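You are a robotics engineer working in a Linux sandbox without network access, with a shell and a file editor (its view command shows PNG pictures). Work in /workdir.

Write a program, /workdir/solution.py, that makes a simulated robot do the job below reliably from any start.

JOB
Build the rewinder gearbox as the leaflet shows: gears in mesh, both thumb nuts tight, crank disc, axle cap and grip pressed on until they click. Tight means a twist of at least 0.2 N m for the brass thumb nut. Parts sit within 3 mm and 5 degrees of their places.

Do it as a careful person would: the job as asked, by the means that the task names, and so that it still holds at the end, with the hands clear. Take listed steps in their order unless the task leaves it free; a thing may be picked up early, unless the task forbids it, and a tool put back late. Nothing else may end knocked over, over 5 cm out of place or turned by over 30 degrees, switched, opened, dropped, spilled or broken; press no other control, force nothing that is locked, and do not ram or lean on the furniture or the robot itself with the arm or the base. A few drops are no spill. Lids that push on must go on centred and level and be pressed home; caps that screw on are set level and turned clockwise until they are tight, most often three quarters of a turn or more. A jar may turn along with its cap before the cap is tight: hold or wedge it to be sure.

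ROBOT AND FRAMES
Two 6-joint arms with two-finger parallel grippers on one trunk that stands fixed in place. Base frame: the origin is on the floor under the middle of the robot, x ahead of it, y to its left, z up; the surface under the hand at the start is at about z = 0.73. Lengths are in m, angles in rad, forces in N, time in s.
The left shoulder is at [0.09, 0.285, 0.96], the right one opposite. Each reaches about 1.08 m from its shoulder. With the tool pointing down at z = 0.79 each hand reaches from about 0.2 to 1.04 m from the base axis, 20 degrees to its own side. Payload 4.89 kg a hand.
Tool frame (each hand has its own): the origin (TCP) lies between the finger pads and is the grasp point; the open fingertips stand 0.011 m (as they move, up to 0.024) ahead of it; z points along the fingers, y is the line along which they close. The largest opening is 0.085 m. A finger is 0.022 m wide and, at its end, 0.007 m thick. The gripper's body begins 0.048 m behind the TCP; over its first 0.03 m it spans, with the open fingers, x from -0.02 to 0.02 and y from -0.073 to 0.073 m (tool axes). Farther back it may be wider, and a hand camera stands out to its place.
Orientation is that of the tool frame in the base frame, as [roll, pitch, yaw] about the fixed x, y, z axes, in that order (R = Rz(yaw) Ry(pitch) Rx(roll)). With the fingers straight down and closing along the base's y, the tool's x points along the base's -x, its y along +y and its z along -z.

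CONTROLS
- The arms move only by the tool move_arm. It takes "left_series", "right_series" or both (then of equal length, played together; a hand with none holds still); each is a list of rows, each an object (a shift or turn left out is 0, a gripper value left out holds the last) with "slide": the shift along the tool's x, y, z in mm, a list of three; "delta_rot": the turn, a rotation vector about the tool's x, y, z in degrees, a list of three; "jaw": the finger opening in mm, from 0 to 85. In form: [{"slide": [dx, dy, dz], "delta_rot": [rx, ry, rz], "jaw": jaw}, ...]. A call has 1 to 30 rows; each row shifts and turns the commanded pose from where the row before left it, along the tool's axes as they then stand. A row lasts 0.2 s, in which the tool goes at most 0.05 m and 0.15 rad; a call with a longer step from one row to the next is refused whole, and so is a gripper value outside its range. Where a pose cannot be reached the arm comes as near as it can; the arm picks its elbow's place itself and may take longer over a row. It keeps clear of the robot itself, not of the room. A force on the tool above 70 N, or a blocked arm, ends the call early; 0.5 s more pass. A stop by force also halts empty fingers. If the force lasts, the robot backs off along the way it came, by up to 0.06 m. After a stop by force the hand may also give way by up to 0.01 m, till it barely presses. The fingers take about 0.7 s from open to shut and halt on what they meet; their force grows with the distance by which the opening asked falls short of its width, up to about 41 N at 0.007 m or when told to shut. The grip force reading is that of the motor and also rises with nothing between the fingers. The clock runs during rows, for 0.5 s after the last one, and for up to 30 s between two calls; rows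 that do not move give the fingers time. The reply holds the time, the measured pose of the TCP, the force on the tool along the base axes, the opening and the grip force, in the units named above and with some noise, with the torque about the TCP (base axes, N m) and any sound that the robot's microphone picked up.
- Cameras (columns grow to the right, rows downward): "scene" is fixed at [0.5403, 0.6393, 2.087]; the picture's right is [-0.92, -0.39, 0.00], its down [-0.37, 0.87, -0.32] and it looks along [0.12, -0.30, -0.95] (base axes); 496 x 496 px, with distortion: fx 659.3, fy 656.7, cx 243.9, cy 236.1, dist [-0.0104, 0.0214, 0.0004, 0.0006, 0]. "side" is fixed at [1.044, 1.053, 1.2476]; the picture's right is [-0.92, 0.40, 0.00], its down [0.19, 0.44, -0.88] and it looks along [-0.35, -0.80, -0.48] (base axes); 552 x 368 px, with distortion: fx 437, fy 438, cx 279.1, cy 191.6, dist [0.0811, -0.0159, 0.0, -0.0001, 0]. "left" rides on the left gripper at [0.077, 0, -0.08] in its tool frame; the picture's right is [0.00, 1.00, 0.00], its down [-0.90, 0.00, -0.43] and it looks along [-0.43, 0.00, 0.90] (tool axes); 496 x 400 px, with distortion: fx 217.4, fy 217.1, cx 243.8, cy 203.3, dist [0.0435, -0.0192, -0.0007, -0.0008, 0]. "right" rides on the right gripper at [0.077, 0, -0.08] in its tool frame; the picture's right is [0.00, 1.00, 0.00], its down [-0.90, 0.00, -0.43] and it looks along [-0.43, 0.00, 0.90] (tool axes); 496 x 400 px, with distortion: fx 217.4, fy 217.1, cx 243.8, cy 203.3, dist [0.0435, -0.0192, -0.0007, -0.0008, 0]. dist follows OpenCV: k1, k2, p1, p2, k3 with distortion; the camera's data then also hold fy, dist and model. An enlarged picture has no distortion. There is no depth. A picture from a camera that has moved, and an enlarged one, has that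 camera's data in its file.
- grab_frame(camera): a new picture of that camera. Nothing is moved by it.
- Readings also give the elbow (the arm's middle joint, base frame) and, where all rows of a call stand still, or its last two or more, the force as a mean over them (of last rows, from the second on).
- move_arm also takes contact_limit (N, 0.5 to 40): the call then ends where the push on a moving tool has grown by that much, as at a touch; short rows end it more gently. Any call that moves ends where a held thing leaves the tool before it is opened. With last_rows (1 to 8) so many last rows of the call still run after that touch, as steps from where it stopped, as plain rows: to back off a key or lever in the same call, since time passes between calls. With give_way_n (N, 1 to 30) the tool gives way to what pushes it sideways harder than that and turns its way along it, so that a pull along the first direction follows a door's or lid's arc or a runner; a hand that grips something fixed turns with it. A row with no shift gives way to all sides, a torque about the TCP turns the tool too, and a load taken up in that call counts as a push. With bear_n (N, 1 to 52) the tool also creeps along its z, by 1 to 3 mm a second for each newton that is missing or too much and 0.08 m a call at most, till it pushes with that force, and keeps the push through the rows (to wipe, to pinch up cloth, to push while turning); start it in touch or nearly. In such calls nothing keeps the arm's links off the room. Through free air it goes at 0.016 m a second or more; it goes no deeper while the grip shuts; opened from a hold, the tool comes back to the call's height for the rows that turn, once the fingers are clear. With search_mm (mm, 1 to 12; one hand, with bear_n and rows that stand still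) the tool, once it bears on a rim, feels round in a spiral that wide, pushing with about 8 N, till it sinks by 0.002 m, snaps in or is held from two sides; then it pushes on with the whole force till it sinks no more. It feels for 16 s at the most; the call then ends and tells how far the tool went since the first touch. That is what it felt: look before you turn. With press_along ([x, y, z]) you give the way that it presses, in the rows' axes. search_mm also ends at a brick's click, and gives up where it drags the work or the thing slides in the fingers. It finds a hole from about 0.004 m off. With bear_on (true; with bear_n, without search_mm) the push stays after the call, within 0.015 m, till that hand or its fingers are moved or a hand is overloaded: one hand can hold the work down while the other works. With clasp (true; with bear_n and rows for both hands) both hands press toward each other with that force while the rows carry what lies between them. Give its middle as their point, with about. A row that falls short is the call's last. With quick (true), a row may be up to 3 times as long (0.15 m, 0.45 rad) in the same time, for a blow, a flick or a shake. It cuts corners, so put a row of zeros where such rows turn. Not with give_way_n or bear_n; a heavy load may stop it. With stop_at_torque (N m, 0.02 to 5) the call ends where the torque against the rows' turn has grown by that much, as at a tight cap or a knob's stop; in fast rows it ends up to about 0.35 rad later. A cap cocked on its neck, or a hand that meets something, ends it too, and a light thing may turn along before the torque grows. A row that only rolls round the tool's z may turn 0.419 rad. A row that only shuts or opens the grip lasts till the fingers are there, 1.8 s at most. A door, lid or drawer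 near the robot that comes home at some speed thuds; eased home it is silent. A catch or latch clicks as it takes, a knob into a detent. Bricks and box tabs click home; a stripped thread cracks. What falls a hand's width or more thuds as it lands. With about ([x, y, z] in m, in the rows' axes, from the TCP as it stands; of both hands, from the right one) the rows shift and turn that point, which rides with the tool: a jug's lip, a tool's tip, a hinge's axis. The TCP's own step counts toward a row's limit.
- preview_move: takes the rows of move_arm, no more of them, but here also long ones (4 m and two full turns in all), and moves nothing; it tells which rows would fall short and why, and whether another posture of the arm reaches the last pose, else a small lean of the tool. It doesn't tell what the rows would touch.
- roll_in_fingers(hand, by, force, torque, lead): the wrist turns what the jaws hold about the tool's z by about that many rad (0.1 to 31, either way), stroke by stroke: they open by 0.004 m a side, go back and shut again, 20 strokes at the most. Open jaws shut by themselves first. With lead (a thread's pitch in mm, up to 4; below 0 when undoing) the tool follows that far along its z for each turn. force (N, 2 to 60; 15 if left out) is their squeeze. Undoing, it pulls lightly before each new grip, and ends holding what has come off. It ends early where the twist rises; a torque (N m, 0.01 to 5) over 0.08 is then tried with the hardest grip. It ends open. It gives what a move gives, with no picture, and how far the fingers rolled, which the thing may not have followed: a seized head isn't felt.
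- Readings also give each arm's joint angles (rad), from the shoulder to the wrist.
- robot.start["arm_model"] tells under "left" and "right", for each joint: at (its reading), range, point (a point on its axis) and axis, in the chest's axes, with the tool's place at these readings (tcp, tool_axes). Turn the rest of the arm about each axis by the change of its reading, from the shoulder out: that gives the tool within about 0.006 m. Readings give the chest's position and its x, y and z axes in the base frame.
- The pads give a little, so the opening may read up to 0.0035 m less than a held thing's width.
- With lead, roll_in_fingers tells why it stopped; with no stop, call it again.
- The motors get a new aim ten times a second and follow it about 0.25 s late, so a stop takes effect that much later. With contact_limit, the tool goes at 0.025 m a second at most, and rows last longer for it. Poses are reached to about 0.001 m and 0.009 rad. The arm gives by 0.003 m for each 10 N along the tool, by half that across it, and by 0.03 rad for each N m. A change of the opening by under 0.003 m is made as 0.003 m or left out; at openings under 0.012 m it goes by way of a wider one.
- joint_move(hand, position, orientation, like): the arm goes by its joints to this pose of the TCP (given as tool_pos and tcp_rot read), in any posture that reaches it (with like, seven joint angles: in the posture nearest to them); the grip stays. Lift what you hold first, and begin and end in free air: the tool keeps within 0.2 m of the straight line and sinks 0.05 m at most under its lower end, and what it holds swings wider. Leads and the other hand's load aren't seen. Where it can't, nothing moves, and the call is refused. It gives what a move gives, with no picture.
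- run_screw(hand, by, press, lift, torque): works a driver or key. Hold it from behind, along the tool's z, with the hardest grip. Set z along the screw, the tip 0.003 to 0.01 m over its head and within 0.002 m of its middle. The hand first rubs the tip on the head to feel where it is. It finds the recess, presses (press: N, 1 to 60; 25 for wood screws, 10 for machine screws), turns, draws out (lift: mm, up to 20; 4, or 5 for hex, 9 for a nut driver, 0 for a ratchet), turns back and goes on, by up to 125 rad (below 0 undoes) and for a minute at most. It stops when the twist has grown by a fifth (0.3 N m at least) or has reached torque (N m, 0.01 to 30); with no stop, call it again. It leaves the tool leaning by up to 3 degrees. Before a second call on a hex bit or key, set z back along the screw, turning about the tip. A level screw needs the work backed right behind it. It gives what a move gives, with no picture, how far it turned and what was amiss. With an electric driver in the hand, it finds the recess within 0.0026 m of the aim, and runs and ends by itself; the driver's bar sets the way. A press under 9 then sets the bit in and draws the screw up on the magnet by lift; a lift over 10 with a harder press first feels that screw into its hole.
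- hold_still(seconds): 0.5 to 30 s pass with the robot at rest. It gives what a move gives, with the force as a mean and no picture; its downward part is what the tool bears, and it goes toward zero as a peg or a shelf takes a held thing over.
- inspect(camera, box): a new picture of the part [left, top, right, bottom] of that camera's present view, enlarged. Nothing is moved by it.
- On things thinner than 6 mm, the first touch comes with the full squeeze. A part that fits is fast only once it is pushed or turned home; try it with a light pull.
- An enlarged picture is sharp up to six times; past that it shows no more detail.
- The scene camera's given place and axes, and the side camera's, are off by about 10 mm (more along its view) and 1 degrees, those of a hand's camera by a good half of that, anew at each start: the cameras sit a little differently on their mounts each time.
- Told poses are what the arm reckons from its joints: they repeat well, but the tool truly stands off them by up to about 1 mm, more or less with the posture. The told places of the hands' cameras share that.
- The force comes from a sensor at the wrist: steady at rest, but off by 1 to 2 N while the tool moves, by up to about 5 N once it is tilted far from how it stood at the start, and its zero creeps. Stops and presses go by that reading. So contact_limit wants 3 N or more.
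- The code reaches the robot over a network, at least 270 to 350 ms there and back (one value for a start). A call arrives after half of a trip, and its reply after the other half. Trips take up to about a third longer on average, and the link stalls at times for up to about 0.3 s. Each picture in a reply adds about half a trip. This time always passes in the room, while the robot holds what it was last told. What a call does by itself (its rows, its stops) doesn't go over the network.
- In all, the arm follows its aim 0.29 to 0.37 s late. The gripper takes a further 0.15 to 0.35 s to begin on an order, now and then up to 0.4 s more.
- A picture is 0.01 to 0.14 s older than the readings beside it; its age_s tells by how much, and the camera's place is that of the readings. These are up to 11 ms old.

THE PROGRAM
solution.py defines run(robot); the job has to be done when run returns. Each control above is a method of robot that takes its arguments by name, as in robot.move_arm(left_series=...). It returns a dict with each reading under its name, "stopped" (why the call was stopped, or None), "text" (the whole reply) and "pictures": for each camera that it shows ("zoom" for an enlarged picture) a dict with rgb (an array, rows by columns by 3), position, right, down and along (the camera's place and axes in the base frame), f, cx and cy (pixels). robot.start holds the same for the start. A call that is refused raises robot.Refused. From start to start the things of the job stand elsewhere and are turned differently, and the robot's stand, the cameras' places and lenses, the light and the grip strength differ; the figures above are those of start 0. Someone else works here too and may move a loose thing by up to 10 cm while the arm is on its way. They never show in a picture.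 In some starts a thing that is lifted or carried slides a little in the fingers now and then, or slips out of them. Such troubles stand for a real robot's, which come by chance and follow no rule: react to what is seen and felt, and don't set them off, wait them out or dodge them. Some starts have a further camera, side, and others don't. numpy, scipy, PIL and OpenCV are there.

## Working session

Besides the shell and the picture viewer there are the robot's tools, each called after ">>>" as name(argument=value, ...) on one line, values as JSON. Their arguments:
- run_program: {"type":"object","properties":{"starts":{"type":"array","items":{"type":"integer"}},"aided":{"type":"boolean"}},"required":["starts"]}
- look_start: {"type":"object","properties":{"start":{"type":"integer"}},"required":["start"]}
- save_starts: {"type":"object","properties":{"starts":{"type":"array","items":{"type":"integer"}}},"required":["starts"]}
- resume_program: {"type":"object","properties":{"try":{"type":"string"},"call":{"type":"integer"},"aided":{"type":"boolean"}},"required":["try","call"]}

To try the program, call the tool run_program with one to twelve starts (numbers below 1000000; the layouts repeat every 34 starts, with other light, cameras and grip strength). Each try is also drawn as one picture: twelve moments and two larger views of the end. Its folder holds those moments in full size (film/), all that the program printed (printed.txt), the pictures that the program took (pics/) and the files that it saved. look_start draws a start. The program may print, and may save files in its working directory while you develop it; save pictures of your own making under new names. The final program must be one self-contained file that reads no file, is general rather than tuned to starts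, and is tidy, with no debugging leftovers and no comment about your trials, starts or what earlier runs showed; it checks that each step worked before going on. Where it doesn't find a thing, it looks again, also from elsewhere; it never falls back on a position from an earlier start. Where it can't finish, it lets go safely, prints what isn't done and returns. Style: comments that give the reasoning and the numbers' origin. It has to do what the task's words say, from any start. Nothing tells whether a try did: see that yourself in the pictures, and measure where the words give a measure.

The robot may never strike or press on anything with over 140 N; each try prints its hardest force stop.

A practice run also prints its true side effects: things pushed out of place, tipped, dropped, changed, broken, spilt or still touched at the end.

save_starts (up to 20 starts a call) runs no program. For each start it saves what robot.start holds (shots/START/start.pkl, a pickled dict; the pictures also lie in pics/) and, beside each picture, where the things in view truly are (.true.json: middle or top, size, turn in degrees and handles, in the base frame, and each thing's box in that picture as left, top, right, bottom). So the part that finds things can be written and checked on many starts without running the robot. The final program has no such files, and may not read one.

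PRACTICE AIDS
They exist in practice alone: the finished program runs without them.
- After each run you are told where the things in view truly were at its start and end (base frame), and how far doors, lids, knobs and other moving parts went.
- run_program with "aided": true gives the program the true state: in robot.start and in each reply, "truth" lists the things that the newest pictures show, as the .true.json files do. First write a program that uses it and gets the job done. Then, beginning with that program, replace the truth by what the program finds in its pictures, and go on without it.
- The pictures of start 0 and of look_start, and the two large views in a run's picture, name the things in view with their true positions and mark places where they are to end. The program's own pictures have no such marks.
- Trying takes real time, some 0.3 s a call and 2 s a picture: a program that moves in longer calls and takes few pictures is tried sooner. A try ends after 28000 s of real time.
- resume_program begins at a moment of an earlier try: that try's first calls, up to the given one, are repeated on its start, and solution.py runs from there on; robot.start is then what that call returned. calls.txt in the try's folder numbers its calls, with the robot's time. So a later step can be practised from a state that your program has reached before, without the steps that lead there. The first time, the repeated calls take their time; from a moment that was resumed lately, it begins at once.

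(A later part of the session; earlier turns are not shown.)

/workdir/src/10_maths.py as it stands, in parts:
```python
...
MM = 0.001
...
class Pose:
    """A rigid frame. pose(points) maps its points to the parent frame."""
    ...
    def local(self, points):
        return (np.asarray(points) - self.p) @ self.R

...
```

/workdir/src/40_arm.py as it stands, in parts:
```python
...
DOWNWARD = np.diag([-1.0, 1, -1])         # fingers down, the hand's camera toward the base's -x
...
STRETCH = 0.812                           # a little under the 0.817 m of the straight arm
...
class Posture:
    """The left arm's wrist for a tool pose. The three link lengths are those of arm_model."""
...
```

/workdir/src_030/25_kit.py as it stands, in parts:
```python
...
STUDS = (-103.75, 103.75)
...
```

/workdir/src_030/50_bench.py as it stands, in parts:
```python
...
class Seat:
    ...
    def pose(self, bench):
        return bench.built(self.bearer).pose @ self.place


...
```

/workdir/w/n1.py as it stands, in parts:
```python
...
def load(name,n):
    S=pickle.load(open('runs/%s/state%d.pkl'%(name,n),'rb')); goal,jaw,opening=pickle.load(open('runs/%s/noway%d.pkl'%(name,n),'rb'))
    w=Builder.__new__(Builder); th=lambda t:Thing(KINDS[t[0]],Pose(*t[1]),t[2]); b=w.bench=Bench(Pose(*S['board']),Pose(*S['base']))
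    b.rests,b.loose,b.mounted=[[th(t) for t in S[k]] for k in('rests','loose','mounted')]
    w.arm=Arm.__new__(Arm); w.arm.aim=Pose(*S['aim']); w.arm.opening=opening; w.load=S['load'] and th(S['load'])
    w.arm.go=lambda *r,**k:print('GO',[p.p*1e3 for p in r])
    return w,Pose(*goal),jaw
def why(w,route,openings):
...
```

```bash
cd /workdir && cat src/60_eye.py; sed -n 140,371p src/50_bench.py
```

```text
# ---------------------------------------------------------------------------
# The hand's camera
# ---------------------------------------------------------------------------

def view_of(picture, gains=1.0):
    told = Pose(picture['position'], nearest_turn(np.c_[picture['right'], picture['down'], picture['along']]))
    rgb = np.clip(np.round(picture['rgb'] * np.float32(gains)), 0, 255).astype(np.uint8)
    return View(rgb, told, picture['f'], (picture['cx'], picture['cy']), told)


class Eye:
    # Places for a part in the tool's frame: clear of the fingers, and some 45 degrees apart.
    STANDS = np.array([(-45, 0, 75), (85, 75, 75), (85, -75, 75), (20, 0, 65),
                       (-50, 0, 125), (85, 95, 125), (85, -95, 125), (60, 0, 125)]) * MM

    def __init__(self, robot, arm):
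        self.robot, self.arm = robot, arm
        self.lens = view_of(robot.start['pictures']['left'])
        self.lens.camera = Pose()
        self.readings = []
        self.on_hand = None           # the camera as the robot tells it, in the tool's frame
        self.note_place(self.lens)
        self.mount = Pose()           # takes it from there to where it truly is
        self.gains = 1.0

    def note_place(self, view):
        """One reading of the tool puts the camera on it to about 0.3 mm, so all of them are pooled."""
        self.readings.append(self.arm.pose.inverse() @ view.told)
        self.on_hand = Pose(np.median([pose.p for pose in self.readings], axis=0),
                            nearest_turn(np.median([pose.R for pose in self.readings], axis=0)))

    def tool_of(self, view):
        """The tool's pose when the view was taken. It is steadier than the tool's own readings."""
        return view.told @ self.on_hand.inverse()

    def balance(self, board):
        """Take the camera's colour cast out, by the tan of the board below it."""
        self.gains = 1.0
        points = board(np.array([(x, y, 12) for x in range(-330, 331, 10) for y in range(-130, 131, 10)]) * MM)
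        view = self.zoom(points, 0.0)
        pixels = view.project(points)
        column, row = np.round(pixels[view.covers(pixels) & ~view.hidden(points)]).astype(int).T
        if len(row) > 100:
            self.gains = colour_gains(view.rgb[row, column], BOARD_COLOUR)

    def camera(self, tool):
        return tool @ self.on_hand @ self.mount

    def pixels(self, tool, points):
        return self.lens.project(self.camera(tool).local(points))

    def zoom(self, points, margin, screens=()):
        """An enlarged picture of the points and a margin around them."""
        around = (np.reshape(points, (-1, 1, 3)) + margin * np.vstack([np.eye(3), -np.eye(3)])).reshape(-1, 3)
        full = np.array(self.lens.rgb.shape[1::-1], float)
        pixels = np.clip(self.pixels(self.arm.aim, around), 0, full)
        size = full * np.clip((np.ptp(pixels, axis=0) / full).max(), 1 / 6, 1)     # sharp up to six times
        corner = np.clip((pixels.min(axis=0) + pixels.max(axis=0) - size) / 2, 0, full - size)
        reply = self.robot.inspect(camera='left', box=np.r_[corner, corner + size].tolist())
        view = view_of(reply['pictures']['zoom'], self.gains)
        view.camera = view.told @ self.mount
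        self.note_place(view)
        view.screens = [(hand_shape(round(self.arm.opening / MM)), self.tool_of(view))]
        view.screens += [(thing.kind, thing.pose) for thing in screens]
        return view

    def viewpoint(self, bench, thing, earlier):
        """A free tool pose with a clear view of the thing, from another side than the earlier rays."""
        point, here, options = thing.middle, self.arm.aim, []
        outward = level(bearing(point - SHOULDER) + np.pi / 2)
        for lean, heading, stand in itertools.product((0, 0.3, 0.6, 0.85), np.arange(8) * np.pi / 4, self.STANDS):
            R = pointing(tilt_and_heading(here.R)[1] + heading, -outward * lean)
            tool = Pose(point - R @ stand, R)
            at = Posture(tool)
            if at.possible(0.01):
                ray = self.camera(tool).p - point
                fresh = min([angle_between(ray, other) for other in earlier] + [45 * DEG])
                cost = (5 * np.linalg.norm(tool.p - here.p) + abs(at.roll - Posture(here).roll) + 2 * lean
                        + 25 * np.linalg.norm(ray) + 6 * max(angle_between(ray, UP) - 45 * DEG, 0) - 8 * fresh)
                options.append((cost, tool))
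        others = [t for t in bench.near(point, 0.12) if t is not thing]
        samples = point + np.vstack([circle(0, 0, min(thing.kind.extent, 0.03), z, 8)[0] for z in (0, 0.01)])
        found = None
        for cost, tool in sorted(options, key=lambda o: o[0]):
            if found and cost > found[0]:
                break
            eye = self.camera(tool).p
            screens = [(t.kind, t.pose) for t in others] + [(hand_shape(round(self.arm.opening / MM)), tool)]
            hidden = np.any([shape.hides(pose.local(samples), pose.local(eye), 0) for shape, pose in screens], axis=0)
            cost += 8 * (hidden | ~self.lens.covers(self.pixels(tool, samples), 20)).mean()
            if (not found or cost < found[0]) and bench.room(tool, self.arm.opening) > 15 * MM:
                found = (cost, tool)
        if not found:
            raise Trouble(f'no place to look at the {thing.kind.name} from')
        return found[1]
def finger_ends(opening, width):
    """Points on the fingers' ends at this opening, as far ahead as they get on closing to width."""
    gap, tip = opening / 2, fingertip(width)
    ends = [(x * MM, side * (gap + y * MM), tip) for x in (-11, -5, 0, 5, 11) for y in (0, 7) for side in (-1, 1)]
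    ends += [(x * MM, side * (gap + y * MM), tip - 8 * MM) for x in (-11, 11) for y in (0, 7) for side in (-1, 1)]
    backs = [(x * MM, side * (gap + 13.5 * MM), tip - 5 * MM) for x in (-8, 8) for side in (-1, 1)]
    return np.array(ends + backs)


class Grasp:
    """A tool pose on a part. lean is the tool's lean for setting the part down again."""

    def __init__(self, tool, width, opening, lean, cost):
        self.tool, self.width, self.opening, self.lean, self.cost = tool, width, opening, lean, cost
        self.held = None          # the part's pose in the tool's frame as the pads shut on it
        self.shut = None          # the opening that was read then


def centred(kind, held):
    """A part's pose in the tool's frame once the pads have shut on it: midway between them, and flat to them."""
    if abs(held.axis[1]) < 0.3:
        held = held.turned(swing(held.axis, held.axis * (1, 0, 1)), held(kind.middle))
    return held.shifted(-EY * held(kind.middle)[1])


def grasp_turns(bench, thing, straight):
    """(tool axes, width between the pads, heights of the hold) for all ways to take a part from above."""
    kind, axis = thing.kind, thing.pose.axis
    if kind.tint == 'grey':
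        first = thing.pose.R[:, 1]
    else:
        first = unit(np.cross(axis, bench.board.pose.R[:, 0] if abs(axis[2]) > 0.99 else UP))
    ways = [(turn(axis * spin * DEG) @ first, -axis, hold[0], hold[1:])
            for spin in range(0, 360, 180 if kind.tint == 'grey' else 15) for hold in kind.holds]
    if not straight and abs(axis[2]) < 0.4 and kind.height > kind.radius:
        # A tube that lies along the board's edge leaves room for a finger only at its ends.
        ways += [(side * level(bearing(axis) + skew), -UP,
                  kind.height * np.cos(skew) + 2 * kind.radius * abs(np.sin(skew)),
                  kind.height / 2 + np.array([-3, 3]) * MM * np.cos(skew) ** 2)
                 for side in (-1, 1) for skew in np.arange(-42, 43, 7) * DEG]
    leans = [0] if straight else np.arange(-180, 180, 7.5) * DEG
    for (closing, along, width, band), lean in itertools.product(ways, leans):
        z = along * np.cos(lean) + np.cross(closing, along) * np.sin(lean)
        if z[2] <= -np.cos(LEANS[0]) and abs(closing[2]) < 0.55:
            yield np.c_[np.cross(closing, z), closing, z], width, band


def landing(thing, axis):
    """For a part whose axis lies so in the tool: (tool lean, longest fall, cost) to set it down.

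    The hand can turn a part by about 90 degrees between taking it and setting it down. So
    one that lies is stood up in one go, and one that is upside down is first laid on its side.
    """
    if abs(axis[1]) > 0.7:
        return 0.0, 5 * MM, 70
    if thing.kind.reversible and axis[2] > 0:
        axis = -axis
    wanted = np.arctan2(-axis[0], -axis[2])
    lean = np.clip(wanted, *LEANS)
    if abs(wanted - lean) <= thing.kind.steadiness + 2 * DEG:
        return lean, MM + thing.kind.steadiness / DEG * MM / 4, abs(wanted - lean) / (4 * DEG)
    wanted -= np.sign(wanted) * np.pi / 2
    lean = np.clip(wanted, *LEANS)
    return lean, 6 * MM, (30 if thing.tilt > 110 * DEG else 60) + abs(wanted - lean) / DEG


def grasps(bench, thing, straight, play):
    """Grasps that the fingertips have room for when they stand play wider than the part, the best first.

    A straight grasp is along the part's axis.
    """
    kind = thing.kind
    aside, depth = (a.ravel() * MM for a in np.meshgrid([0] if straight else np.arange(-9, 10, 1.5),
                                                        np.arange(-12, 14, 0.5 if straight else 1)))
    found = []
    for R, width, band in grasp_turns(bench, thing, straight):
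        anchor, tip = thing.pose(UP * band.mean()), fingertip(width)
        places = np.c_[aside, 0 * aside, tip - depth]        # of the anchor, in the tool's frame
        tool = Pose(anchor - R @ (0, 0, tip), R)
        if not (Posture(tool).possible(0.003) and Posture(backed(tool, BACK_OFF)).possible(0.003)):
            continue
        # The hold is the length of the line of touch that lies well within the pads (22 mm wide).
        touch = places[:, None] + (thing.pose(np.outer(np.linspace(*band, 9), UP)) - anchor) @ R
        inside = np.minimum(11 * MM - np.abs(touch[..., 0]), tip - touch[..., 2])
        hold = ramp(inside, 0, 4 * MM).mean(axis=1) * np.ptp(band)
        lean, longest, cost = (0.0, np.inf, 0.0) if straight else landing(thing, thing.pose.axis @ R)
        opening = min(width + play, OPEN)
        ends = finger_ends(opening, width)
        up = leaning(0, lean)[2]
        fall = ((thing.pose(kind.corners) - anchor) @ R @ up).min() + places @ up - (ends @ up).min() + MM
        fall = np.maximum(fall, 0) * (not straight)
        costs = cost + (fall - 0.8 * np.minimum(hold, 14 * MM) + 0.15 * np.abs(aside) + 0.03 * depth) / MM
        # A part that is to be seated keeps 3 mm of its foot free of the fingers.
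        footed = (depth + 3 * MM <= band.mean()) | (not straight or kind.tint == 'grey')
        able = np.nonzero((hold > 2.2 * MM) & (fall <= longest) & footed)[0]
        if kind.teeth:
            # The pads must shut on this stretch, and not on a wider one below it.
            shut = anchor + (finger_ends(width + 3 * MM, width) - places[able, None]) @ R.T
            able = able[kind.distance(thing.pose.local(shut)).min(axis=1) > 0.7 * MM]
        able = able[bench.gaps(anchor + (ends - places[able, None]) @ R.T, enough=0.0).min(axis=1) >= 0]
        if len(able):
            k = able[costs[able].argmin()]
            tool = Pose(anchor - R @ places[k], R)
            effort = (angle_between(tool.axis, -UP) + abs(lean)) / (12 * DEG) + 0.3 * Posture(tool).roll ** 2
            found.append(Grasp(tool, width, opening, lean, costs[k] + effort))
    return sorted(found, key=lambda grasp: grasp.cost)


def approach_room(bench, thing, grasp):
    """The room beside other things on the way in, or less than 0 where the hand would touch anything."""
    stations = [backed(grasp.tool, d * MM) for d in (0, 8, 16, 28, 40)]
    if bench.room(grasp.tool, grasp.width, skip=[thing]) < -0.2 * MM:
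        return -1
    if any(bench.room(tool, grasp.opening) < -0.2 * MM for tool in stations):
        return -1
    return min(bench.room(tool, grasp.opening, skip=[thing], floor=False) for tool in stations[:3])


def plan_grasp(bench, thing, straight, onward, whim):
    """The best grasp, or None. onward(grasp) is the cost of what follows it, or None if that can't be done.

    whim() adds a little chance, so that a grasp that has failed is not simply repeated.
    """
    for play in (12 * MM, 5 * MM):
        good = []
        for grasp in grasps(bench, thing, straight, play):
            if len(good) >= 12 or (good and grasp.cost > good[0][1].cost + 12):
                break
            room = approach_room(bench, thing, grasp)
            further = onward(grasp) if room >= 0 else None
            if further is not None:
                good.append((grasp.cost + further + 0.6 * max(8 - room / MM, 0) + whim(), grasp))
        if good:
            return min(good, key=lambda g: g[0])[1]
    return None


def can_stand_up(bench, kind, pose, skip):
    """Whether the hand could come in leaning from the top end of a part that lay so."""
    for side in (1, -1) if kind.reversible else (1,):
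        tool = backed(Pose(pose(kind.middle), leaning(bearing(-side * pose.axis), LEANS[1])), 32 * MM)
        if Posture(tool).possible(0.02) and bench.room(tool, 40 * MM, skip=skip, floor=False) > 8 * MM:
            return True
    return False


def plan_set_down(bench, kind, held, width, lean, skip=()):
    """A tool pose at which the held part, or else a fingertip, just meets a free place on the board."""
    opening = min(width + 12 * MM, OPEN)
    for spot in bench.free_spots(skip)[:80:2]:
        outward = Posture(Pose(spot, DOWNWARD)).azimuth
        for turned in np.array([90, -90, 60, -60, 120, -120, 30, -30, 0, 150, -150]) * DEG:
            R = leaning(outward + (turned if abs(lean) > 10 * DEG else turned - np.pi / 2), lean)
            lowest = min((held(kind.corners) @ R[2]).min(), (finger_ends(opening, width) @ R[2]).min() - MM)
            tool = Pose(spot - R @ held(kind.middle) * (1, 1, 0) - UP * lowest, R)
            stations = [tool, backed(tool, BACK_OFF), tool.shifted(UP * BACK_OFF)]
            part = (tool @ held)(kind.skin)
            if (all(Posture(s).possible(0.01) for s in stations) and bench.room(tool, opening, skip=skip) > -MM
                    and bench.holds(part) and bench.gaps(part, skip=skip, floor=False).min() > 4 * MM
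                    and all(bench.room(s, opening, skip=skip, floor=False) > 8 * MM for s in stations)
                    and (abs(R[2] @ held.axis) > 0.7 or can_stand_up(bench, kind, tool @ held, skip))):
                return tool
    return None


class Seat:
    """Where a part belongs: at x along its bearer, on a pin. All heights are in mm over the bearer's foot.

    foot: of the part when it is home. tip: of the highest pin that it passes over.
    mouth: where the close fit begins. stop: where it stays till it is screwed or pressed home.
    """

    def __init__(self, kind, x, foot, tip, mouth=None, stop=None, bearer=BASE):
        self.kind, self.bearer = kind, bearer
        self.place = Pose(np.array([x, 0, foot]) * MM)
        self.rise, entry, self.rest = ((z - foot) * MM for z in (tip, mouth or tip, stop or foot))
        # Below this height over its seat the part has found the fit. A touch reads about 1 mm high.
        self.entered = max(entry - 3 * MM, (entry + self.rest) / 2 + MM)

    def pose(self, bench):
        return bench.built(self.bearer).pose @ self.place


def plan_seating(bench, seat, held, width):
    """(cost, the part's pose in its seat, the height at which to let go) for the best turn of the hand."""
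    pose, opening, options = seat.pose(bench), min(width + 8 * MM, OPEN), []
    held = Pose(held.p, swing(held.axis, -UP) @ held.R)
    start = bearing(bench.base.pose.R[:, 1]) - bearing((pose.R @ held.R.T)[:, 1])
    for spin in start + np.arange(0, 360, 15) * DEG if seat.kind.round else [0.0]:
        turned = pose.turned(turn(UP * spin), pose.p)
        tool = turned @ held.inverse()
        if not all(Posture(tool.shifted(UP * z)).possible(0.004) for z in (0, seat.rise + 25 * MM)):
            continue
        # The camera sees most of the base when the fingers close across it.
        across = abs(tool.R[:, 1] @ bench.base.pose.R[:, 1])
        options.append((8 * (1 - across) + 0.3 * Posture(tool).roll ** 2, turned, tool))
    found = None
    for cost, turned, tool in sorted(options, key=lambda o: o[0]):
        # Where the fingers have no room to go all the way, the part is let go once it is 12 mm on its pin.
        for lift in np.arange(0, max(seat.rise - 12 * MM, MM), 2 * MM):
            if found and cost + 0.3 * lift / MM >= found[0]:
                break
            if all(bench.room(tool.shifted(UP * lift), w) >= 0 for w in (width, opening)):
                found = (cost + 0.3 * lift / MM, turned, lift)
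    return found


def in_reach(base, spare):
    """Whether the hand can stand upright over both studs, as high as it does with a pillar."""
    tools = [Pose(base((x * MM, 0, 0.15)), DOWNWARD) for x in STUDS]
    return all(Posture(tool).stretch < STRETCH - spare for tool in tools)


def plan_shift(bench, grasp, farthest):
    """(cost, new pose) of the smallest shift and turn of the base that bring it in reach and meet nothing."""
    base, options = bench.base.pose, []
    toward = bearing(SHOULDER - base.p)
    for length, way, spin in itertools.product(np.arange(5 * MM, farthest + MM, 5 * MM), np.arange(-75, 76, 15),
                                               np.arange(-24, 25, 4)):
        shift = length * level(toward + way * DEG)
        if in_reach(base.turned(turn(UP * spin * DEG), base.p).shifted(shift), 9 * MM):
            options.append((length / MM + 1.2 * abs(spin), shift, spin * DEG))
    skip = [bench.base, *bench.mounted]
    for cost, shift, spin in sorted(options, key=lambda o: o[0]):
        poses = [base.turned(turn(UP * spin * s), base.p).shifted(shift * s) for s in (1, 0.7, 0.35)]
        tools = [pose @ base.inverse() @ grasp.tool for pose in poses]
        if (bench.holds(poses[0](BASE.corners))
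                and all(bench.gaps(pose(BASE.skin), skip=skip, floor=False).min() > 5 * MM for pose in poses)
                and all(Posture(tool).possible(0.004) and bench.room(tool, OPEN, skip=skip, floor=False) > 3 * MM
                        for tool in tools)):
            return cost, poses[0]
    return None
```

```bash
cd /workdir && cat x/dev.py x/r1.py w/n1.py w/stats.py w/mk.py; grep -n "" runs/033_start35/log.txt | tail -45 | cut -c1-180
```

```text
# ---- development harness (never part of the final file) ----
import pickle,time,copyreg,traceback,os,sys
np.set_printoptions(precision=2,suppress=True,linewidth=200)
KINDS={k.name:k for k in (BASE,BRIDGE,RED,YELLOW,GREEN,BLUE,SHORT,MEDIUM,TALL,PILLAR,NUT,DISC,CAP,GRIP,BOARD,LEAFLET,RESTS)}
LOG=open('log.txt','w'); SHOT=[0]
class Spy:
    def __init__(s,r): s.r=r; s.start=r.start; s.n=0; s.Refused=r.Refused; s.clock=r.start.get('clock',0); s.truth=r.start.get('truth')
    def __getattr__(s,name):
        f=getattr(s.r,name)
        def call(**k):
            d=f(**k); s.n+=1; s.clock=d.get('clock',s.clock); s.truth=d.get('truth',s.truth)
            extra=[l for l in d['text'].split('\n') if l and not l.startswith(('left_','right_','chest','clock','truth','left joints','right joints','stopped'))] if name!='inspect' else []
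            if (d.get('stopped') and 'as much as was asked' not in d['stopped']) or extra: log('   ~',name,{a:b for a,b in k.items() if 'series' not in a},d.get('stopped'),extra)
            return d
        return call
SPY=[None]
def log(*a):
    print('%d %.0fs'%(SPY[0].n,SPY[0].clock),*a,file=LOG,flush=True)
def draw(views,shape,pose,tag):
    ims=[]
    for v in views:
        im=cv2.resize(v.rgb[...,::-1],None,fx=1,fy=1).copy()
        for u in outline(v,shape,pose,0.001 if shape.extent<0.1 else 0.002)[1]:
            x,y=np.round(u).astype(int)
            if 0<=x<im.shape[1] and 0<=y<im.shape[0]: im[y:y+2,x:x+2]=(255,255,0) if shape.tint not in('blue','green') else (0,255,255)
        ims.append(cv2.copyMakeBorder(im,0,max(0,400-im.shape[0]),0,0,0)[:400])
    os.makedirs('ov',exist_ok=True); cv2.imwrite('ov/%04d_%s.jpg'%(SPY[0].n,tag),np.hstack(ims))
FITS=[]
_refine=refine
def refine(views,shape,pose,*a,**k):
    f=_refine(views,shape,pose,*a,**k); FITS.append((views,shape,f)); del FITS[:-60]; return f
def bestfit(kind):
    c=[x for x in FITS if x[1] is kind and x[0] is FITS[-1][0]] or FITS[-1:]; return max(c,key=lambda x:x[2].score)
def hook(cls,name,after=None,before=None):
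    f=getattr(cls,name)
    def g(self,*a,**k):
        st=before(self,*a) if before else None
        try: r=f(self,*a,**k)
        except Trouble as e:
            if not hasattr(e,'seen'): e.seen=1; log('TROUBLE in',name,e); ERR.append(str(e)[:40])
            raise
        if after: after(self,r,st,*a)
        return r
    setattr(cls,name,g)
ERR=[]
def a_exam(w,r,st,t):
    v,k,f=FITS[-1]; log('examine',k.name,'sure' if t.sure else 'GONE','%.2f/%.2f'%(f.share,f.colour),f.pose(k.middle)*1e3,'len %.0f'%f.length,'tilt %.0f low %.1f'%(angle_between(f.pose.axis,UP)/DEG,lowest(k,f.pose)*1e3-730)); draw(v,k,f.pose,'ex')
def a_pick(w,r,st,t,g):
    v,k,f=FITS[-1]; log('pick',k.name,r,'%.2f'%f.share,'shift',(f.pose(k.middle)-st)*1e3,'tilt %.0f lean %.0f w %.1f/%.1f'%(angle_between(g.tool.axis,-UP)/DEG,g.lean/DEG,g.width*1e3,w.arm.opening*1e3),w.load and w.load.pose.p*1e3); draw(v,k,f.pose,'pick')
    if not r: ERR.append('pick '+k.name)
def a_load(w,r,st):
    v,k,f=bestfit(w.load.kind); log('  load','%.2f'%f.share,w.load.pose.p*1e3,'axis',w.load.pose.axis[:2]/DEG,'at',r and w.bench.base.pose.local(r.p)*1e3, '' if k.round or not r else 'yaw %.2f'%(wrap(bearing(r.R[:,0])-bearing(w.bench.base.pose.R[:,0]))/DEG)); draw(v,k,f.pose,'load')
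def a_track(w,r,st):
    v,k,f=bestfit(FITS[-1][1]); log('  base',r,'%.2f'%f.share,len(v),st.local(f.pose.p)*1e3,turn_vector(st.R.T@f.pose.R)/DEG); draw(v,k,f.pose,'base')
def a_seat(w,r,st,seat):
    v,k,f=bestfit(seat.kind); log('seat',k.name,bool(r),'%.2f/%.2f'%(f.share,f.colour),seat.pose(w.bench).local(f.pose.p)*1e3,'tilt %.1f'%(angle_between(f.pose.axis,UP)/DEG)); draw(v,k,f.pose,'seat')
hook(Surveyor,'examine',a_exam); hook(Handler,'pick',a_pick,lambda w,t,g:t.middle); hook(Handler,'measure_load',a_load); hook(Surveyor,'track_base',a_track,lambda w:w.bench.base.pose)
hook(Builder,'inspect_seat',a_seat); hook(Builder,'work_down',lambda w,r,st,seat,b,lift:log('lift %.0f lower'%(lift*1e3),seat.kind.name,'%.1f'%(r*1e3)))
hook(Handler,'set_down',lambda w,r,st:log('set down',w.bench.loose[-1].middle*1e3,'tilt %.0f'%(w.bench.loose[-1].tilt/DEG)))
hook(Arm,'feel',lambda a,r,st,shift,*x:log('  feel %.1f left %.1f'%(np.linalg.norm(shift)*1e3,r*1e3),'dF',a.force-st),lambda a,*x:a.force)
hook(Eye,'balance',lambda e,r,st,b:log('gains',e.gains)); hook(Surveyor,'take_stock',lambda w,r,st:log('on hand',w.eye.on_hand.p*1e3,'stock missing',[k.name for k in LOOSE_KINDS if w.missing(k)>0])); hook(Builder,'step'); hook(Surveyor,'travel'); hook(Surveyor,'looks_from_afar',lambda *a:log('AFAR')); hook(Surveyor,'looks_from_above',lambda *a:log('ABOVE'))
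_go=Arm.go
def go(a,*goals,**k):
    try: return _go(a,*goals,**k)
    except Trouble:
        P=Posture(goals[-1]); log('go failed',goals[-1].p*1e3,goals[-1].axis,'off',(a.pose.p-goals[-1].p)*1e3,turn_vector(a.pose.R@goals[-1].R.T)/DEG,'stretch %.3f roll %.2f in %.2f'%(P.stretch,P.roll,P.inward)); raise
Arm.go=go
pk=lambda P:(P.p,P.R)
def save(w,i,tag=''):
    th=lambda t:(t.kind.name,pk(t.pose),t.sure,[(v.rgb,pk(v.camera),v.f,v.centre,pk(v.told)) for v in t.views] if i==0 else [])
    b=w.bench; pickle.dump(dict(n=SPY[0].n,i=i,board=pk(b.board.pose),base=pk(b.base.pose),rests=[th(t) for t in b.rests],loose=[th(t) for t in b.loose],mounted=[th(t) for t in b.mounted],mount=pk(w.eye.mount),on_hand=pk(w.eye.on_hand),gains=w.eye.gains,scene=pk(w.scene_error),aim=pk(w.arm.aim),
      load=w.load and th(w.load),grasp=w.grasp and (w.grasp.width,w.grasp.opening,w.grasp.lean),held=w.grasp and pk(w.grasp.held)),open('state%d.pkl'%SPY[0].n,'wb')); log('=== STEP',i,tag,'state%d'%SPY[0].n)
def restore(robot,path):
    S=pickle.load(open(path,'rb')); robot.start=dict(robot.start); robot.start['pictures']=pickle.load(open('/workdir/shots/0/start.pkl','rb'))['pictures']
    if 'left_tool_pos' not in robot.start: robot.start.update({k:v for k,v in robot.hold_still(seconds=0.5).items() if k!='pictures'})
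    w=Builder(robot); th=lambda t:Thing(KINDS[t[0]],Pose(*t[1]),t[2]); b=w.bench=Bench(Pose(*S['board']),levelled(Pose(*S['base'])))
    b.rests,b.loose,b.mounted=[[th(t) for t in S[k]] for k in('rests','loose','mounted')]; w.eye.mount=Pose(*S['mount']); w.eye.gains=S.get('gains',1.0); w.eye.on_hand=Pose(*S['on_hand']) if 'on_hand' in S else Pose((.0769,0,-.07955),turn(-EY*25.5*DEG)@turn(UP*np.pi/2)); w.eye.readings=[w.eye.on_hand]*30; w.scene_error=Pose(*S['scene']); w.arm.aim=Pose(*S['aim'])
    for t,se in zip(b.mounted,STEPS[:12]): t.pose=se.pose(b)
    if S['load'] : w.load=th(S['load']); w.grasp=Grasp(None,*S['grasp'],0); w.grasp.held=Pose(*S['held']); w.grasp.shut=w.arm.opening
    robot.n+=S['n']; return w,S['i']
_sv=Surveyor.scene_views
def scene_views(w):
    whole,tiles=_sv(w); pickle.dump([(cv2.imencode('.png',v.rgb)[1],pk(v.told),v.f,v.centre) for v in [whole]+tiles],open('scene%d.pkl'%SPY[0].n,'wb')); return whole,tiles
Surveyor.scene_views=scene_views
hook(Surveyor,'measure_mount',lambda w,r,st:log('mount',r,'guess',st.p*1e3,'%.0f'%(bearing(st.R[:,0])/DEG),'got',w.bench.base.pose.p*1e3),lambda w:w.bench.base.pose)

hook(Builder,'twist_home',lambda w,r,st:log('  borne %.2f'%r)); hook(Builder,'recover',lambda w,r,st:log('recovered, load',bool(w.load)))
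hook(Builder,'press',lambda w,r,st,seat:log('pressed',w.arm.force,w.bench.base.pose.local(w.arm.pose.p)*1e3,'w %.1f'%(w.arm.opening*1e3)))
hook(Handler,'bring_base_near',lambda w,r,st:log('base near',(w.bench.base.pose.p-st.p)*1e3),lambda w:w.bench.base.pose)
def a_sight(w,r,st):
    if 1:
        v,k,f=bestfit(DISC); log('  disc %.2f yaw %.1f'%(f.share,wrap(bearing(f.pose.R[:,0])-bearing(w.bench.base.pose.R[:,0]))/DEG)); draw(v,k,f.pose,'disc')
hook(Builder,'track_crank',a_sight)
_persist=Builder.persist
def persist(w,action,*a):
    if a: save(w,STEPS.index(a[0]),a[0].kind.name)
    return _persist(w,action,*a)
Builder.persist=persist
_run=run
_step=Builder.step
def step(w,seat):
    if NEG and not w.setbacks: w.inspect_seat(seat); log('NEGATIVE')
    return _step(w,seat)
Builder.step=step
NEG=False
def run(robot):
    robot=SPY[0]=Spy(robot)
    try: _run(robot)
    except Exception as e:
        log(traceback.format_exc()); print(repr(e))
    log('END'); print(ERR)

_travel=Surveyor.travel
def travel(w,goal,jaw=None):
    try: return _travel(w,goal,jaw)
    except Trouble as e:
        if 'no clear' in str(e): save(w,-1,'noway'); pickle.dump((pk(goal),jaw,w.arm.opening),open('noway%d.pkl'%SPY[0].n,'wb'))
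        raise
Surveyor.travel=travel
import sys; sys.path.insert(0,'w')
from g1 import *
def load(name,n):
    S=pickle.load(open('runs/%s/state%d.pkl'%(name,n),'rb')); goal,jaw,opening=pickle.load(open('runs/%s/noway%d.pkl'%(name,n),'rb'))
    w=Builder.__new__(Builder); th=lambda t:Thing(KINDS[t[0]],Pose(*t[1]),t[2]); b=w.bench=Bench(Pose(*S['board']),Pose(*S['base']))
    b.rests,b.loose,b.mounted=[[th(t) for t in S[k]] for k in('rests','loose','mounted')]
    w.arm=Arm.__new__(Arm); w.arm.aim=Pose(*S['aim']); w.arm.opening=opening; w.load=S['load'] and th(S['load'])
    w.arm.go=lambda *r,**k:print('GO',[p.p*1e3 for p in r])
    return w,Pose(*goal),jaw
def why(w,route,openings):
    start, goal = w.arm.aim, route[-1]
    path = [pose for a, b in zip([start] + route, route) for pose in blend(a, b, 12 * MM, 0.1)]
    for i,pose in enumerate(path):
        climbs = [w.underside(end) - MM + 0.6 * np.linalg.norm((pose.p - end.p)[:2]) for end in (start, goal)]
        P=Posture(pose)
        if not P.possible(-0.002): return 'posture %d/%d %.3f %.2f %.2f'%(i,len(path),P.stretch,P.roll,P.inward)
        if w.underside(pose) < min(w.bench.top + 43 * MM, *climbs): return 'low %d/%d'%(i,len(path))
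    for opening in openings:
        ends = [(end, w.room(end, opening)) for end in (start, goal)]
        for i,pose in enumerate(path):
            need = min(12 * MM, *(room - MM + 0.15 * np.linalg.norm(pose.p - end.p) for end, room in ends))
            if w.room(pose, opening) < need:
                k=min(w.bench.things(),key=lambda t:min(w.bench.room(pose,opening,skip=[x for x in w.bench.things() if x is not t],floor=False), w.bench.gaps((pose@w.load.pose)(w.load.kind.skin),skip=[x for x in w.bench.things() if x is not t],floor=False).min() if w.load else 1))
                return 'room %d/%d %.1f<%.1f %s hand %.1f'%(i,len(path),w.room(pose,opening)*1e3,need*1e3,k.kind.name,w.bench.room(pose,opening)*1e3)
if __name__=='__main__':
  for name,n in(('031_start47',170),('031_start47',172),('031_start35',128)):
    w,goal,jaw=load(name,n); print(name,w.arm.aim.p*1e3,w.arm.aim.axis,'->',goal.p*1e3,goal.axis,jaw,w.arm.opening,'rolls',Posture(w.arm.aim).roll,Posture(goal).roll,'stretch',Posture(w.arm.aim).stretch,Posture(goal).stretch, 'board',w.bench.board.pose.local(goal.p)*1e3)
    try: w.travel(goal,jaw)
    except Trouble: pass
import re,glob,sys,collections,numpy as np
S=collections.defaultdict(list)
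for f in sorted(sum([glob.glob(f'runs/{p}*/log.txt') for p in sys.argv[1:]],[])):
    tight=False
    for l in open(f):
        if 'STEP' in l: tight=False
        if 'borne' in l or 'pressed' in l: tight=True
        m=re.search(r'seat (.*) True ([\d.]+)/([\d.]+) \[(.*)\] tilt ([\d.]+)',l)
        if m: S['seat '+m[1]+(' home' if tight else '')].append([float(m[2]),float(m[3]),float(m[4].split()[2]),float(m[5])])
        m=re.search(r'pick (.*) True ([\d.]+)',l)
        if m: S['pick'].append([float(m[2])])
        m=re.search(r'examine (.*) sure ([\d.]+)/([\d.]+)',l)
        if m: S['exam'].append([float(m[2]),float(m[3])])
        m=re.search(r'  base True ([\d.]+)',l)
        if m: S['base'].append([float(m[1])])
        m=re.search(r'  load ([\d.]+)',l)
        if m: S['load'].append([float(m[1])])
        m=re.search(r'borne ([\d.]+)',l)
        if m and float(m[1])>0.1: S['borne'].append([float(m[1])])
        m=re.search(r'lower (.*) (-?[\d.]+)$',l)
        if m: S['lower '+m[1]].append([float(m[2])])
for k in sorted(S):
    a=np.array(S[k]); print(k,len(a),' | '.join('%.2f %.2f %.2f'%(c.min(),np.median(c),c.max()) for c in a.T))
import sys; sys.path.insert(0,'/workdir/w')
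from common import load_src
s=load_src(int(sys.argv[1]))+''.join('\n\n'+open(f).read() for f in sys.argv[2:])
compile(s,'solution.py','exec'); open('/workdir/solution.py','w').write(s)
249:591 1484s lift 0 lower axle cap 1.8
250:593 1487s   feel 20.5 left 0.0 dF [ 0.4  0.2 -0.5]
251:597 1490s   base True 0.67 3 [ 0.27 -0.71  0.64] [-0.04  0.01  0.14]
252:598 1490s seat axle cap True 0.74/0.96 [-0.05 -0.04  2.6 ] tilt 0.2
253:602 1494s   base True 0.68 3 [ 0.04  1.09 -0.08] [-0.04  0.   -0.47]
254:604 1500s   feel 17.0 left 2.7 dF [ 0.5 -0.5  0.9]
255:606 1506s    ~ move_arm {'bear_n': 20} None ['heard: snap']
256:607 1508s pressed [-1.5  0.6  6.8] [ 51.58   0.28 100.46] w 0.0
257:608 1509s   feel 7.2 left 0.0 dF [ 1.2 -0.4 -7.5]
258:608 1509s === STEP 14 grip state608
259:613 1513s   base True 0.71 3 [-0.12 -0.44  0.37] [-0.04  0.02  0.53]
260:613 1513s TROUBLE in travel no clear way
261:613 1513s === STEP -1 noway state613
262:615 1521s recovered, load False
263:620 1525s   base True 0.66 3 [ 0.15 -0.54 -0.04] [-0.05 -0.01 -0.04]
264:625 1529s   base True 0.68 3 [-0.01  0.11  0.74] [-0.24  0.02 -0.02]
265:626 1529s seat grip False 0.16/0.00 [ 3.3  -0.27  9.49] tilt 0.3
266:629 1540s   feel 40.0 left 0.0 dF [0.1 0.2 0.4]
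267:631 1543s pick grip True 0.69 shift [-0.62  0.91 -0.01] tilt 0 lean 0 w 13.0/12.8 [-12.29  -0.    21.33]
268:633 1552s   feel 26.5 left 1.5 dF [-0.4  0.2  0.2]
269:635 1555s set down [716.8   53.19 748.31] tilt 90
270:640 1562s examine grip sure 0.65/0.87 [716.77  52.21 749.07] len 152 tilt 90 low 12.5
271:643 1577s   feel 38.8 left 0.0 dF [-0.3 -0.1 -0.2]
272:645 1580s pick grip True 0.83 shift [-1.62  1.09 -0.15] tilt 45 lean -45 w 13.0/12.8 [-7.    0.   34.66]
273:647 1590s   feel 26.5 left 3.1 dF [ 0.  -0.1  0.5]
274:649 1594s set down [716.98  53.08 755.33] tilt 0
275:653 1600s examine grip sure 0.71/0.77 [716.87  52.43 756.56] len 164 tilt 0 low 13.1
276:656 1610s   feel 40.1 left 0.0 dF [ 0.  -0.2 -0.2]
277:658 1614s pick grip True 0.75 shift [0.23 0.07 0.02] tilt 0 lean 0 w 13.0/12.8 [-0.35  0.   32.84]
278:662 1617s   base True 0.66 3 [-0.24  0.55 -0.65] [0.01 0.08 0.01]
279:663 1617s   disc 0.85 yaw -0.9
280:664 1617s   load 0.54 [ 0.14 -0.53 33.01] axis [-0.83 -0.08] at [69.71 -0.02 99.53] 
281:666 1622s   load 0.52 [ 0.09 -0.38 32.96] axis [-0.96  0.09] at [69.63 -0.31 95.66] 
282:668 1624s   load 0.53 [ 0.15 -0.33 32.97] axis [-1.16  0.16] at [68.66 -0.45 90.58] 
283:670 1629s   feel 24.5 left 0.0 dF [-0.8 -1.1  3.1]
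284:670 1629s lift 0 lower grip -0.5
285:672 1633s   feel 28.6 left 0.0 dF [-0.4  0.2 -1.1]
286:676 1636s   base True 0.62 3 [ 0.18 -0.4  -0.13] [-0.02  0.02  0.05]
287:677 1636s seat grip True 0.83/0.87 [ 0.12 -0.53  2.19] tilt 0.5
288:681 1640s   base True 0.65 3 [-0.16  1.   -0.46] [-0.02  0.04 -0.49]
289:683 1646s   feel 17.0 left 0.0 dF [-0.2 -0.7  3.8]
290:685 1651s    ~ move_arm {'bear_n': 20} None ['heard: snap']
291:686 1653s pressed [-1.  -1.3  8.2] [ 70.42  -0.2  113.05] w 0.0
292:687 1654s   feel 3.8 left 0.0 dF [ 0.4  1.1 -5.5]
293:689 1660s END
```

```bash
cd /workdir && head -48 runs/033_start47/log.txt | cut -c1-170; grep -n -i "blue" runs/033_start47/log.txt | cut -c1-170; grep -h "base near" runs/03[013]*/log.txt | wc -l; grep -l "base near" runs/03[013]*/log.txt
cat > /tmp/q.py <<'E'
import sys; sys.path.insert(0,'w')
from n1 import *
w,goal,jaw=load('033_start35',613)
print(w.arm.aim.p*1e3,w.arm.aim.axis,'->',goal.p*1e3,goal.axis,jaw,w.arm.opening, w.bench.base.pose.local(goal.p)*1e3,[ (t.kind.name,t.middle*1e3) for t in w.bench.loose])
print([ (STRETCH-Posture(Pose(w.bench.base.pose((x*MM,0,0.15)),DOWNWARD)).stretch)*1e3 for x in STUDS])
print(why(w,[goal],{w.arm.opening,jaw or w.arm.opening}))
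E
python3 /tmp/q.py
```

```text
21 26s gains [1.   1.   0.95]
45 67s mount True guess [845.58 218.03 742.  ] -135 got [836.25 224.63 740.41]
49 87s examine bridge sure 0.78/0.75 [744.33 295.37 753.2 ] len 1439 tilt 0 low 20.2
53 96s examine thumb nut GONE 0.00/0.00 [637.21 295.18 739.77] len 1 tilt 104 low -3.6
57 105s examine axle cap sure 0.78/0.85 [547.04 129.32 749.04] len 145 tilt 0 low 12.5
61 117s examine blue gear GONE 0.16/0.00 [517.61  60.15 761.46] len 121 tilt 14 low 13.2
65 126s examine crank disc sure 0.69/0.99 [517.34  64.45 755.12] len 419 tilt 0 low 11.5
69 139s examine grip sure 0.67/0.97 [632.66 122.89 748.06] len 155 tilt 90 low 11.5
73 148s examine short spacer sure 0.81/0.59 [767.46 376.51 745.3 ] len 150 tilt 0 low 10.8
77 164s examine medium spacer sure 0.80/0.65 [852.19 469.85 749.34] len 132 tilt 0 low 10.3
81 180s examine tall spacer sure 0.81/0.59 [938.54 445.94 754.31] len 189 tilt 0 low 10.8
85 196s examine green gear sure 0.54/0.95 [988.5  552.53 749.68] len 320 tilt 0 low 11.2
89 205s examine red gear sure 0.59/0.98 [1052.4   494.57  759.05] len 431 tilt 0 low 11.0
93 217s examine yellow gear sure 0.54/0.95 [921.04 176.6  754.46] len 378 tilt 0 low 11.0
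97 227s examine pillar sure 0.75/0.45 [851.05  98.28 759.75] len 206 tilt 0 low 10.8
101 234s examine pillar sure 0.81/0.49 [726.72   9.2  759.47] len 182 tilt 0 low 10.5
105 240s examine thumb nut sure 0.75/0.96 [641.88 -44.78 748.07] len 216 tilt 0 low 11.7
124 252s AFAR
129 272s examine thumb nut sure 0.77/0.72 [539.35 348.74 735.67] len 218 tilt 0 low -0.7
133 281s examine blue gear GONE 0.20/0.00 [747.97 402.87 750.1 ] len 89 tilt 109 low -0.0
137 291s examine blue gear GONE 0.09/0.00 [548.98 124.61 774.48] len 47 tilt 85 low 20.3
137 291s on hand [ 76.75   0.03 -79.54] stock missing ['blue gear']
137 291s === STEP 0 red gear state137
140 306s   feel 40.0 left 0.0 dF [ 0.5 -0.1 -0.3]
142 310s pick red gear True 0.61 shift [-0.3  -0.27  0.25] tilt 22 lean 23 w 11.8/11.5 [12.56 -0.   43.24]
145 322s   feel 26.5 left 0.0 dF [ 0.3 -0.2  0.8]
147 326s set down [705.88  87.95 758.47] tilt 0
151 330s examine red gear sure 0.52/0.96 [705.46  89.06 758.99] len 371 tilt 0 low 11.0
154 343s   feel 39.8 left 0.0 dF [ 0.3 -0.9  0.6]
156 346s pick red gear True 0.65 shift [0.18 0.06 0.25] tilt 0 lean 0 w 11.8/11.8 [ 0.36 -0.   42.51]
160 350s   base True 0.77 3 [-0.23  0.09 -0.05] [0.   0.03 0.1 ]
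161 350s   load 0.60 [ 0.14 -0.02 42.37] axis [ 0.1  -0.01] at [-51.86  -0.28  72.33] 
163 354s   load 0.61 [ 0.11 -0.02 42.34] axis [0.09 0.02] at [-51.84  -0.3   68.56] 
165 356s   load 0.61 [ 0.11 -0.01 42.36] axis [ 0.17 -0.01] at [-51.92  -0.34  63.19] 
167 364s   feel 51.5 left 0.0 dF [-0.2  0.3  3.1]
167 364s lift 0 lower red gear 0.7
169 369s   feel 52.6 left 0.0 dF [ 0.4 -0.4 -2.6]
172 371s   base True 0.53 2 [ 0.09  0.65 -0.69] [-0.11 -0.04 -0.05]
173 371s seat red gear True 0.60/0.99 [-0.22  0.05  0.86] tilt 0.5
173 371s === STEP 1 short spacer state173
176 380s   feel 40.0 left 0.0 dF [-0.2 -0.3  0.6]
178 384s pick short spacer True 0.85 shift [ 0.35 -0.08  0.  ] tilt 0 lean 0 w 14.0/14.1 [-0.8 -0.  27.9]
182 388s   base True 0.71 3 [-0.2  -0.49  0.74] [0.   0.04 0.02]
183 388s   load 0.64 [-1.43 -0.02 27.39] axis [-0.08 -0.03] at [-17.34   0.8   71.8 ] 
185 391s   load 0.63 [-1.43 -0.05 27.4 ] axis [ 0.1  -0.01] at [-17.47  -0.75  67.58] 
187 393s   load 0.67 [-1.46 -0.04 27.42] axis [ 0.66 -0.06] at [-17.55  -0.85  64.57] 
189 400s   feel 45.5 left 0.0 dF [-0.3  0.6  1. ]
189 400s lift 6 lower short spacer -0.9
6:61 117s examine blue gear GONE 0.16/0.00 [517.61  60.15 761.46] len 121 tilt 14 low 13.2
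20:133 281s examine blue gear GONE 0.20/0.00 [747.97 402.87 750.1 ] len 89 tilt 109 low -0.0
21:137 291s examine blue gear GONE 0.09/0.00 [548.98 124.61 774.48] len 47 tilt 85 low 20.3
22:137 291s on hand [ 76.75   0.03 -79.54] stock missing ['blue gear']
111:313 622s === STEP 6 blue gear state313
113:336 648s examine blue gear sure 0.62/0.95 [875.88 398.41 754.88] len 468 tilt 0 low 11.4
115:341 661s pick blue gear True 0.70 shift [-0.02  0.19  0.28] tilt 0 lean 0 w 11.0/10.7 [ 0.48 -0.   43.12]
122:353 695s lift 0 lower blue gear 0.3
125:361 703s seat blue gear True 0.62/0.98 [-0.1   0.02 -0.3 ] tilt 0.7
7
runs/031_start35/log.txt
runs/033_start35/log.txt
runs/033_start77/log.txt
runs/033_start88/log.txt
[888.16  93.85 841.35] [ 0. -0. -1.] -> [873.89  79.68 799.53] [-0. -0. -1.] 0.085 0.0 [ 0.    0.   57.43] [('grip', array([804.97, -96.96, 748.21]))]
[np.float64(4.160131244975385), np.float64(25.30157094574559)]
room 2/4 -3.6<-3.3 bridge hand -3.6
```

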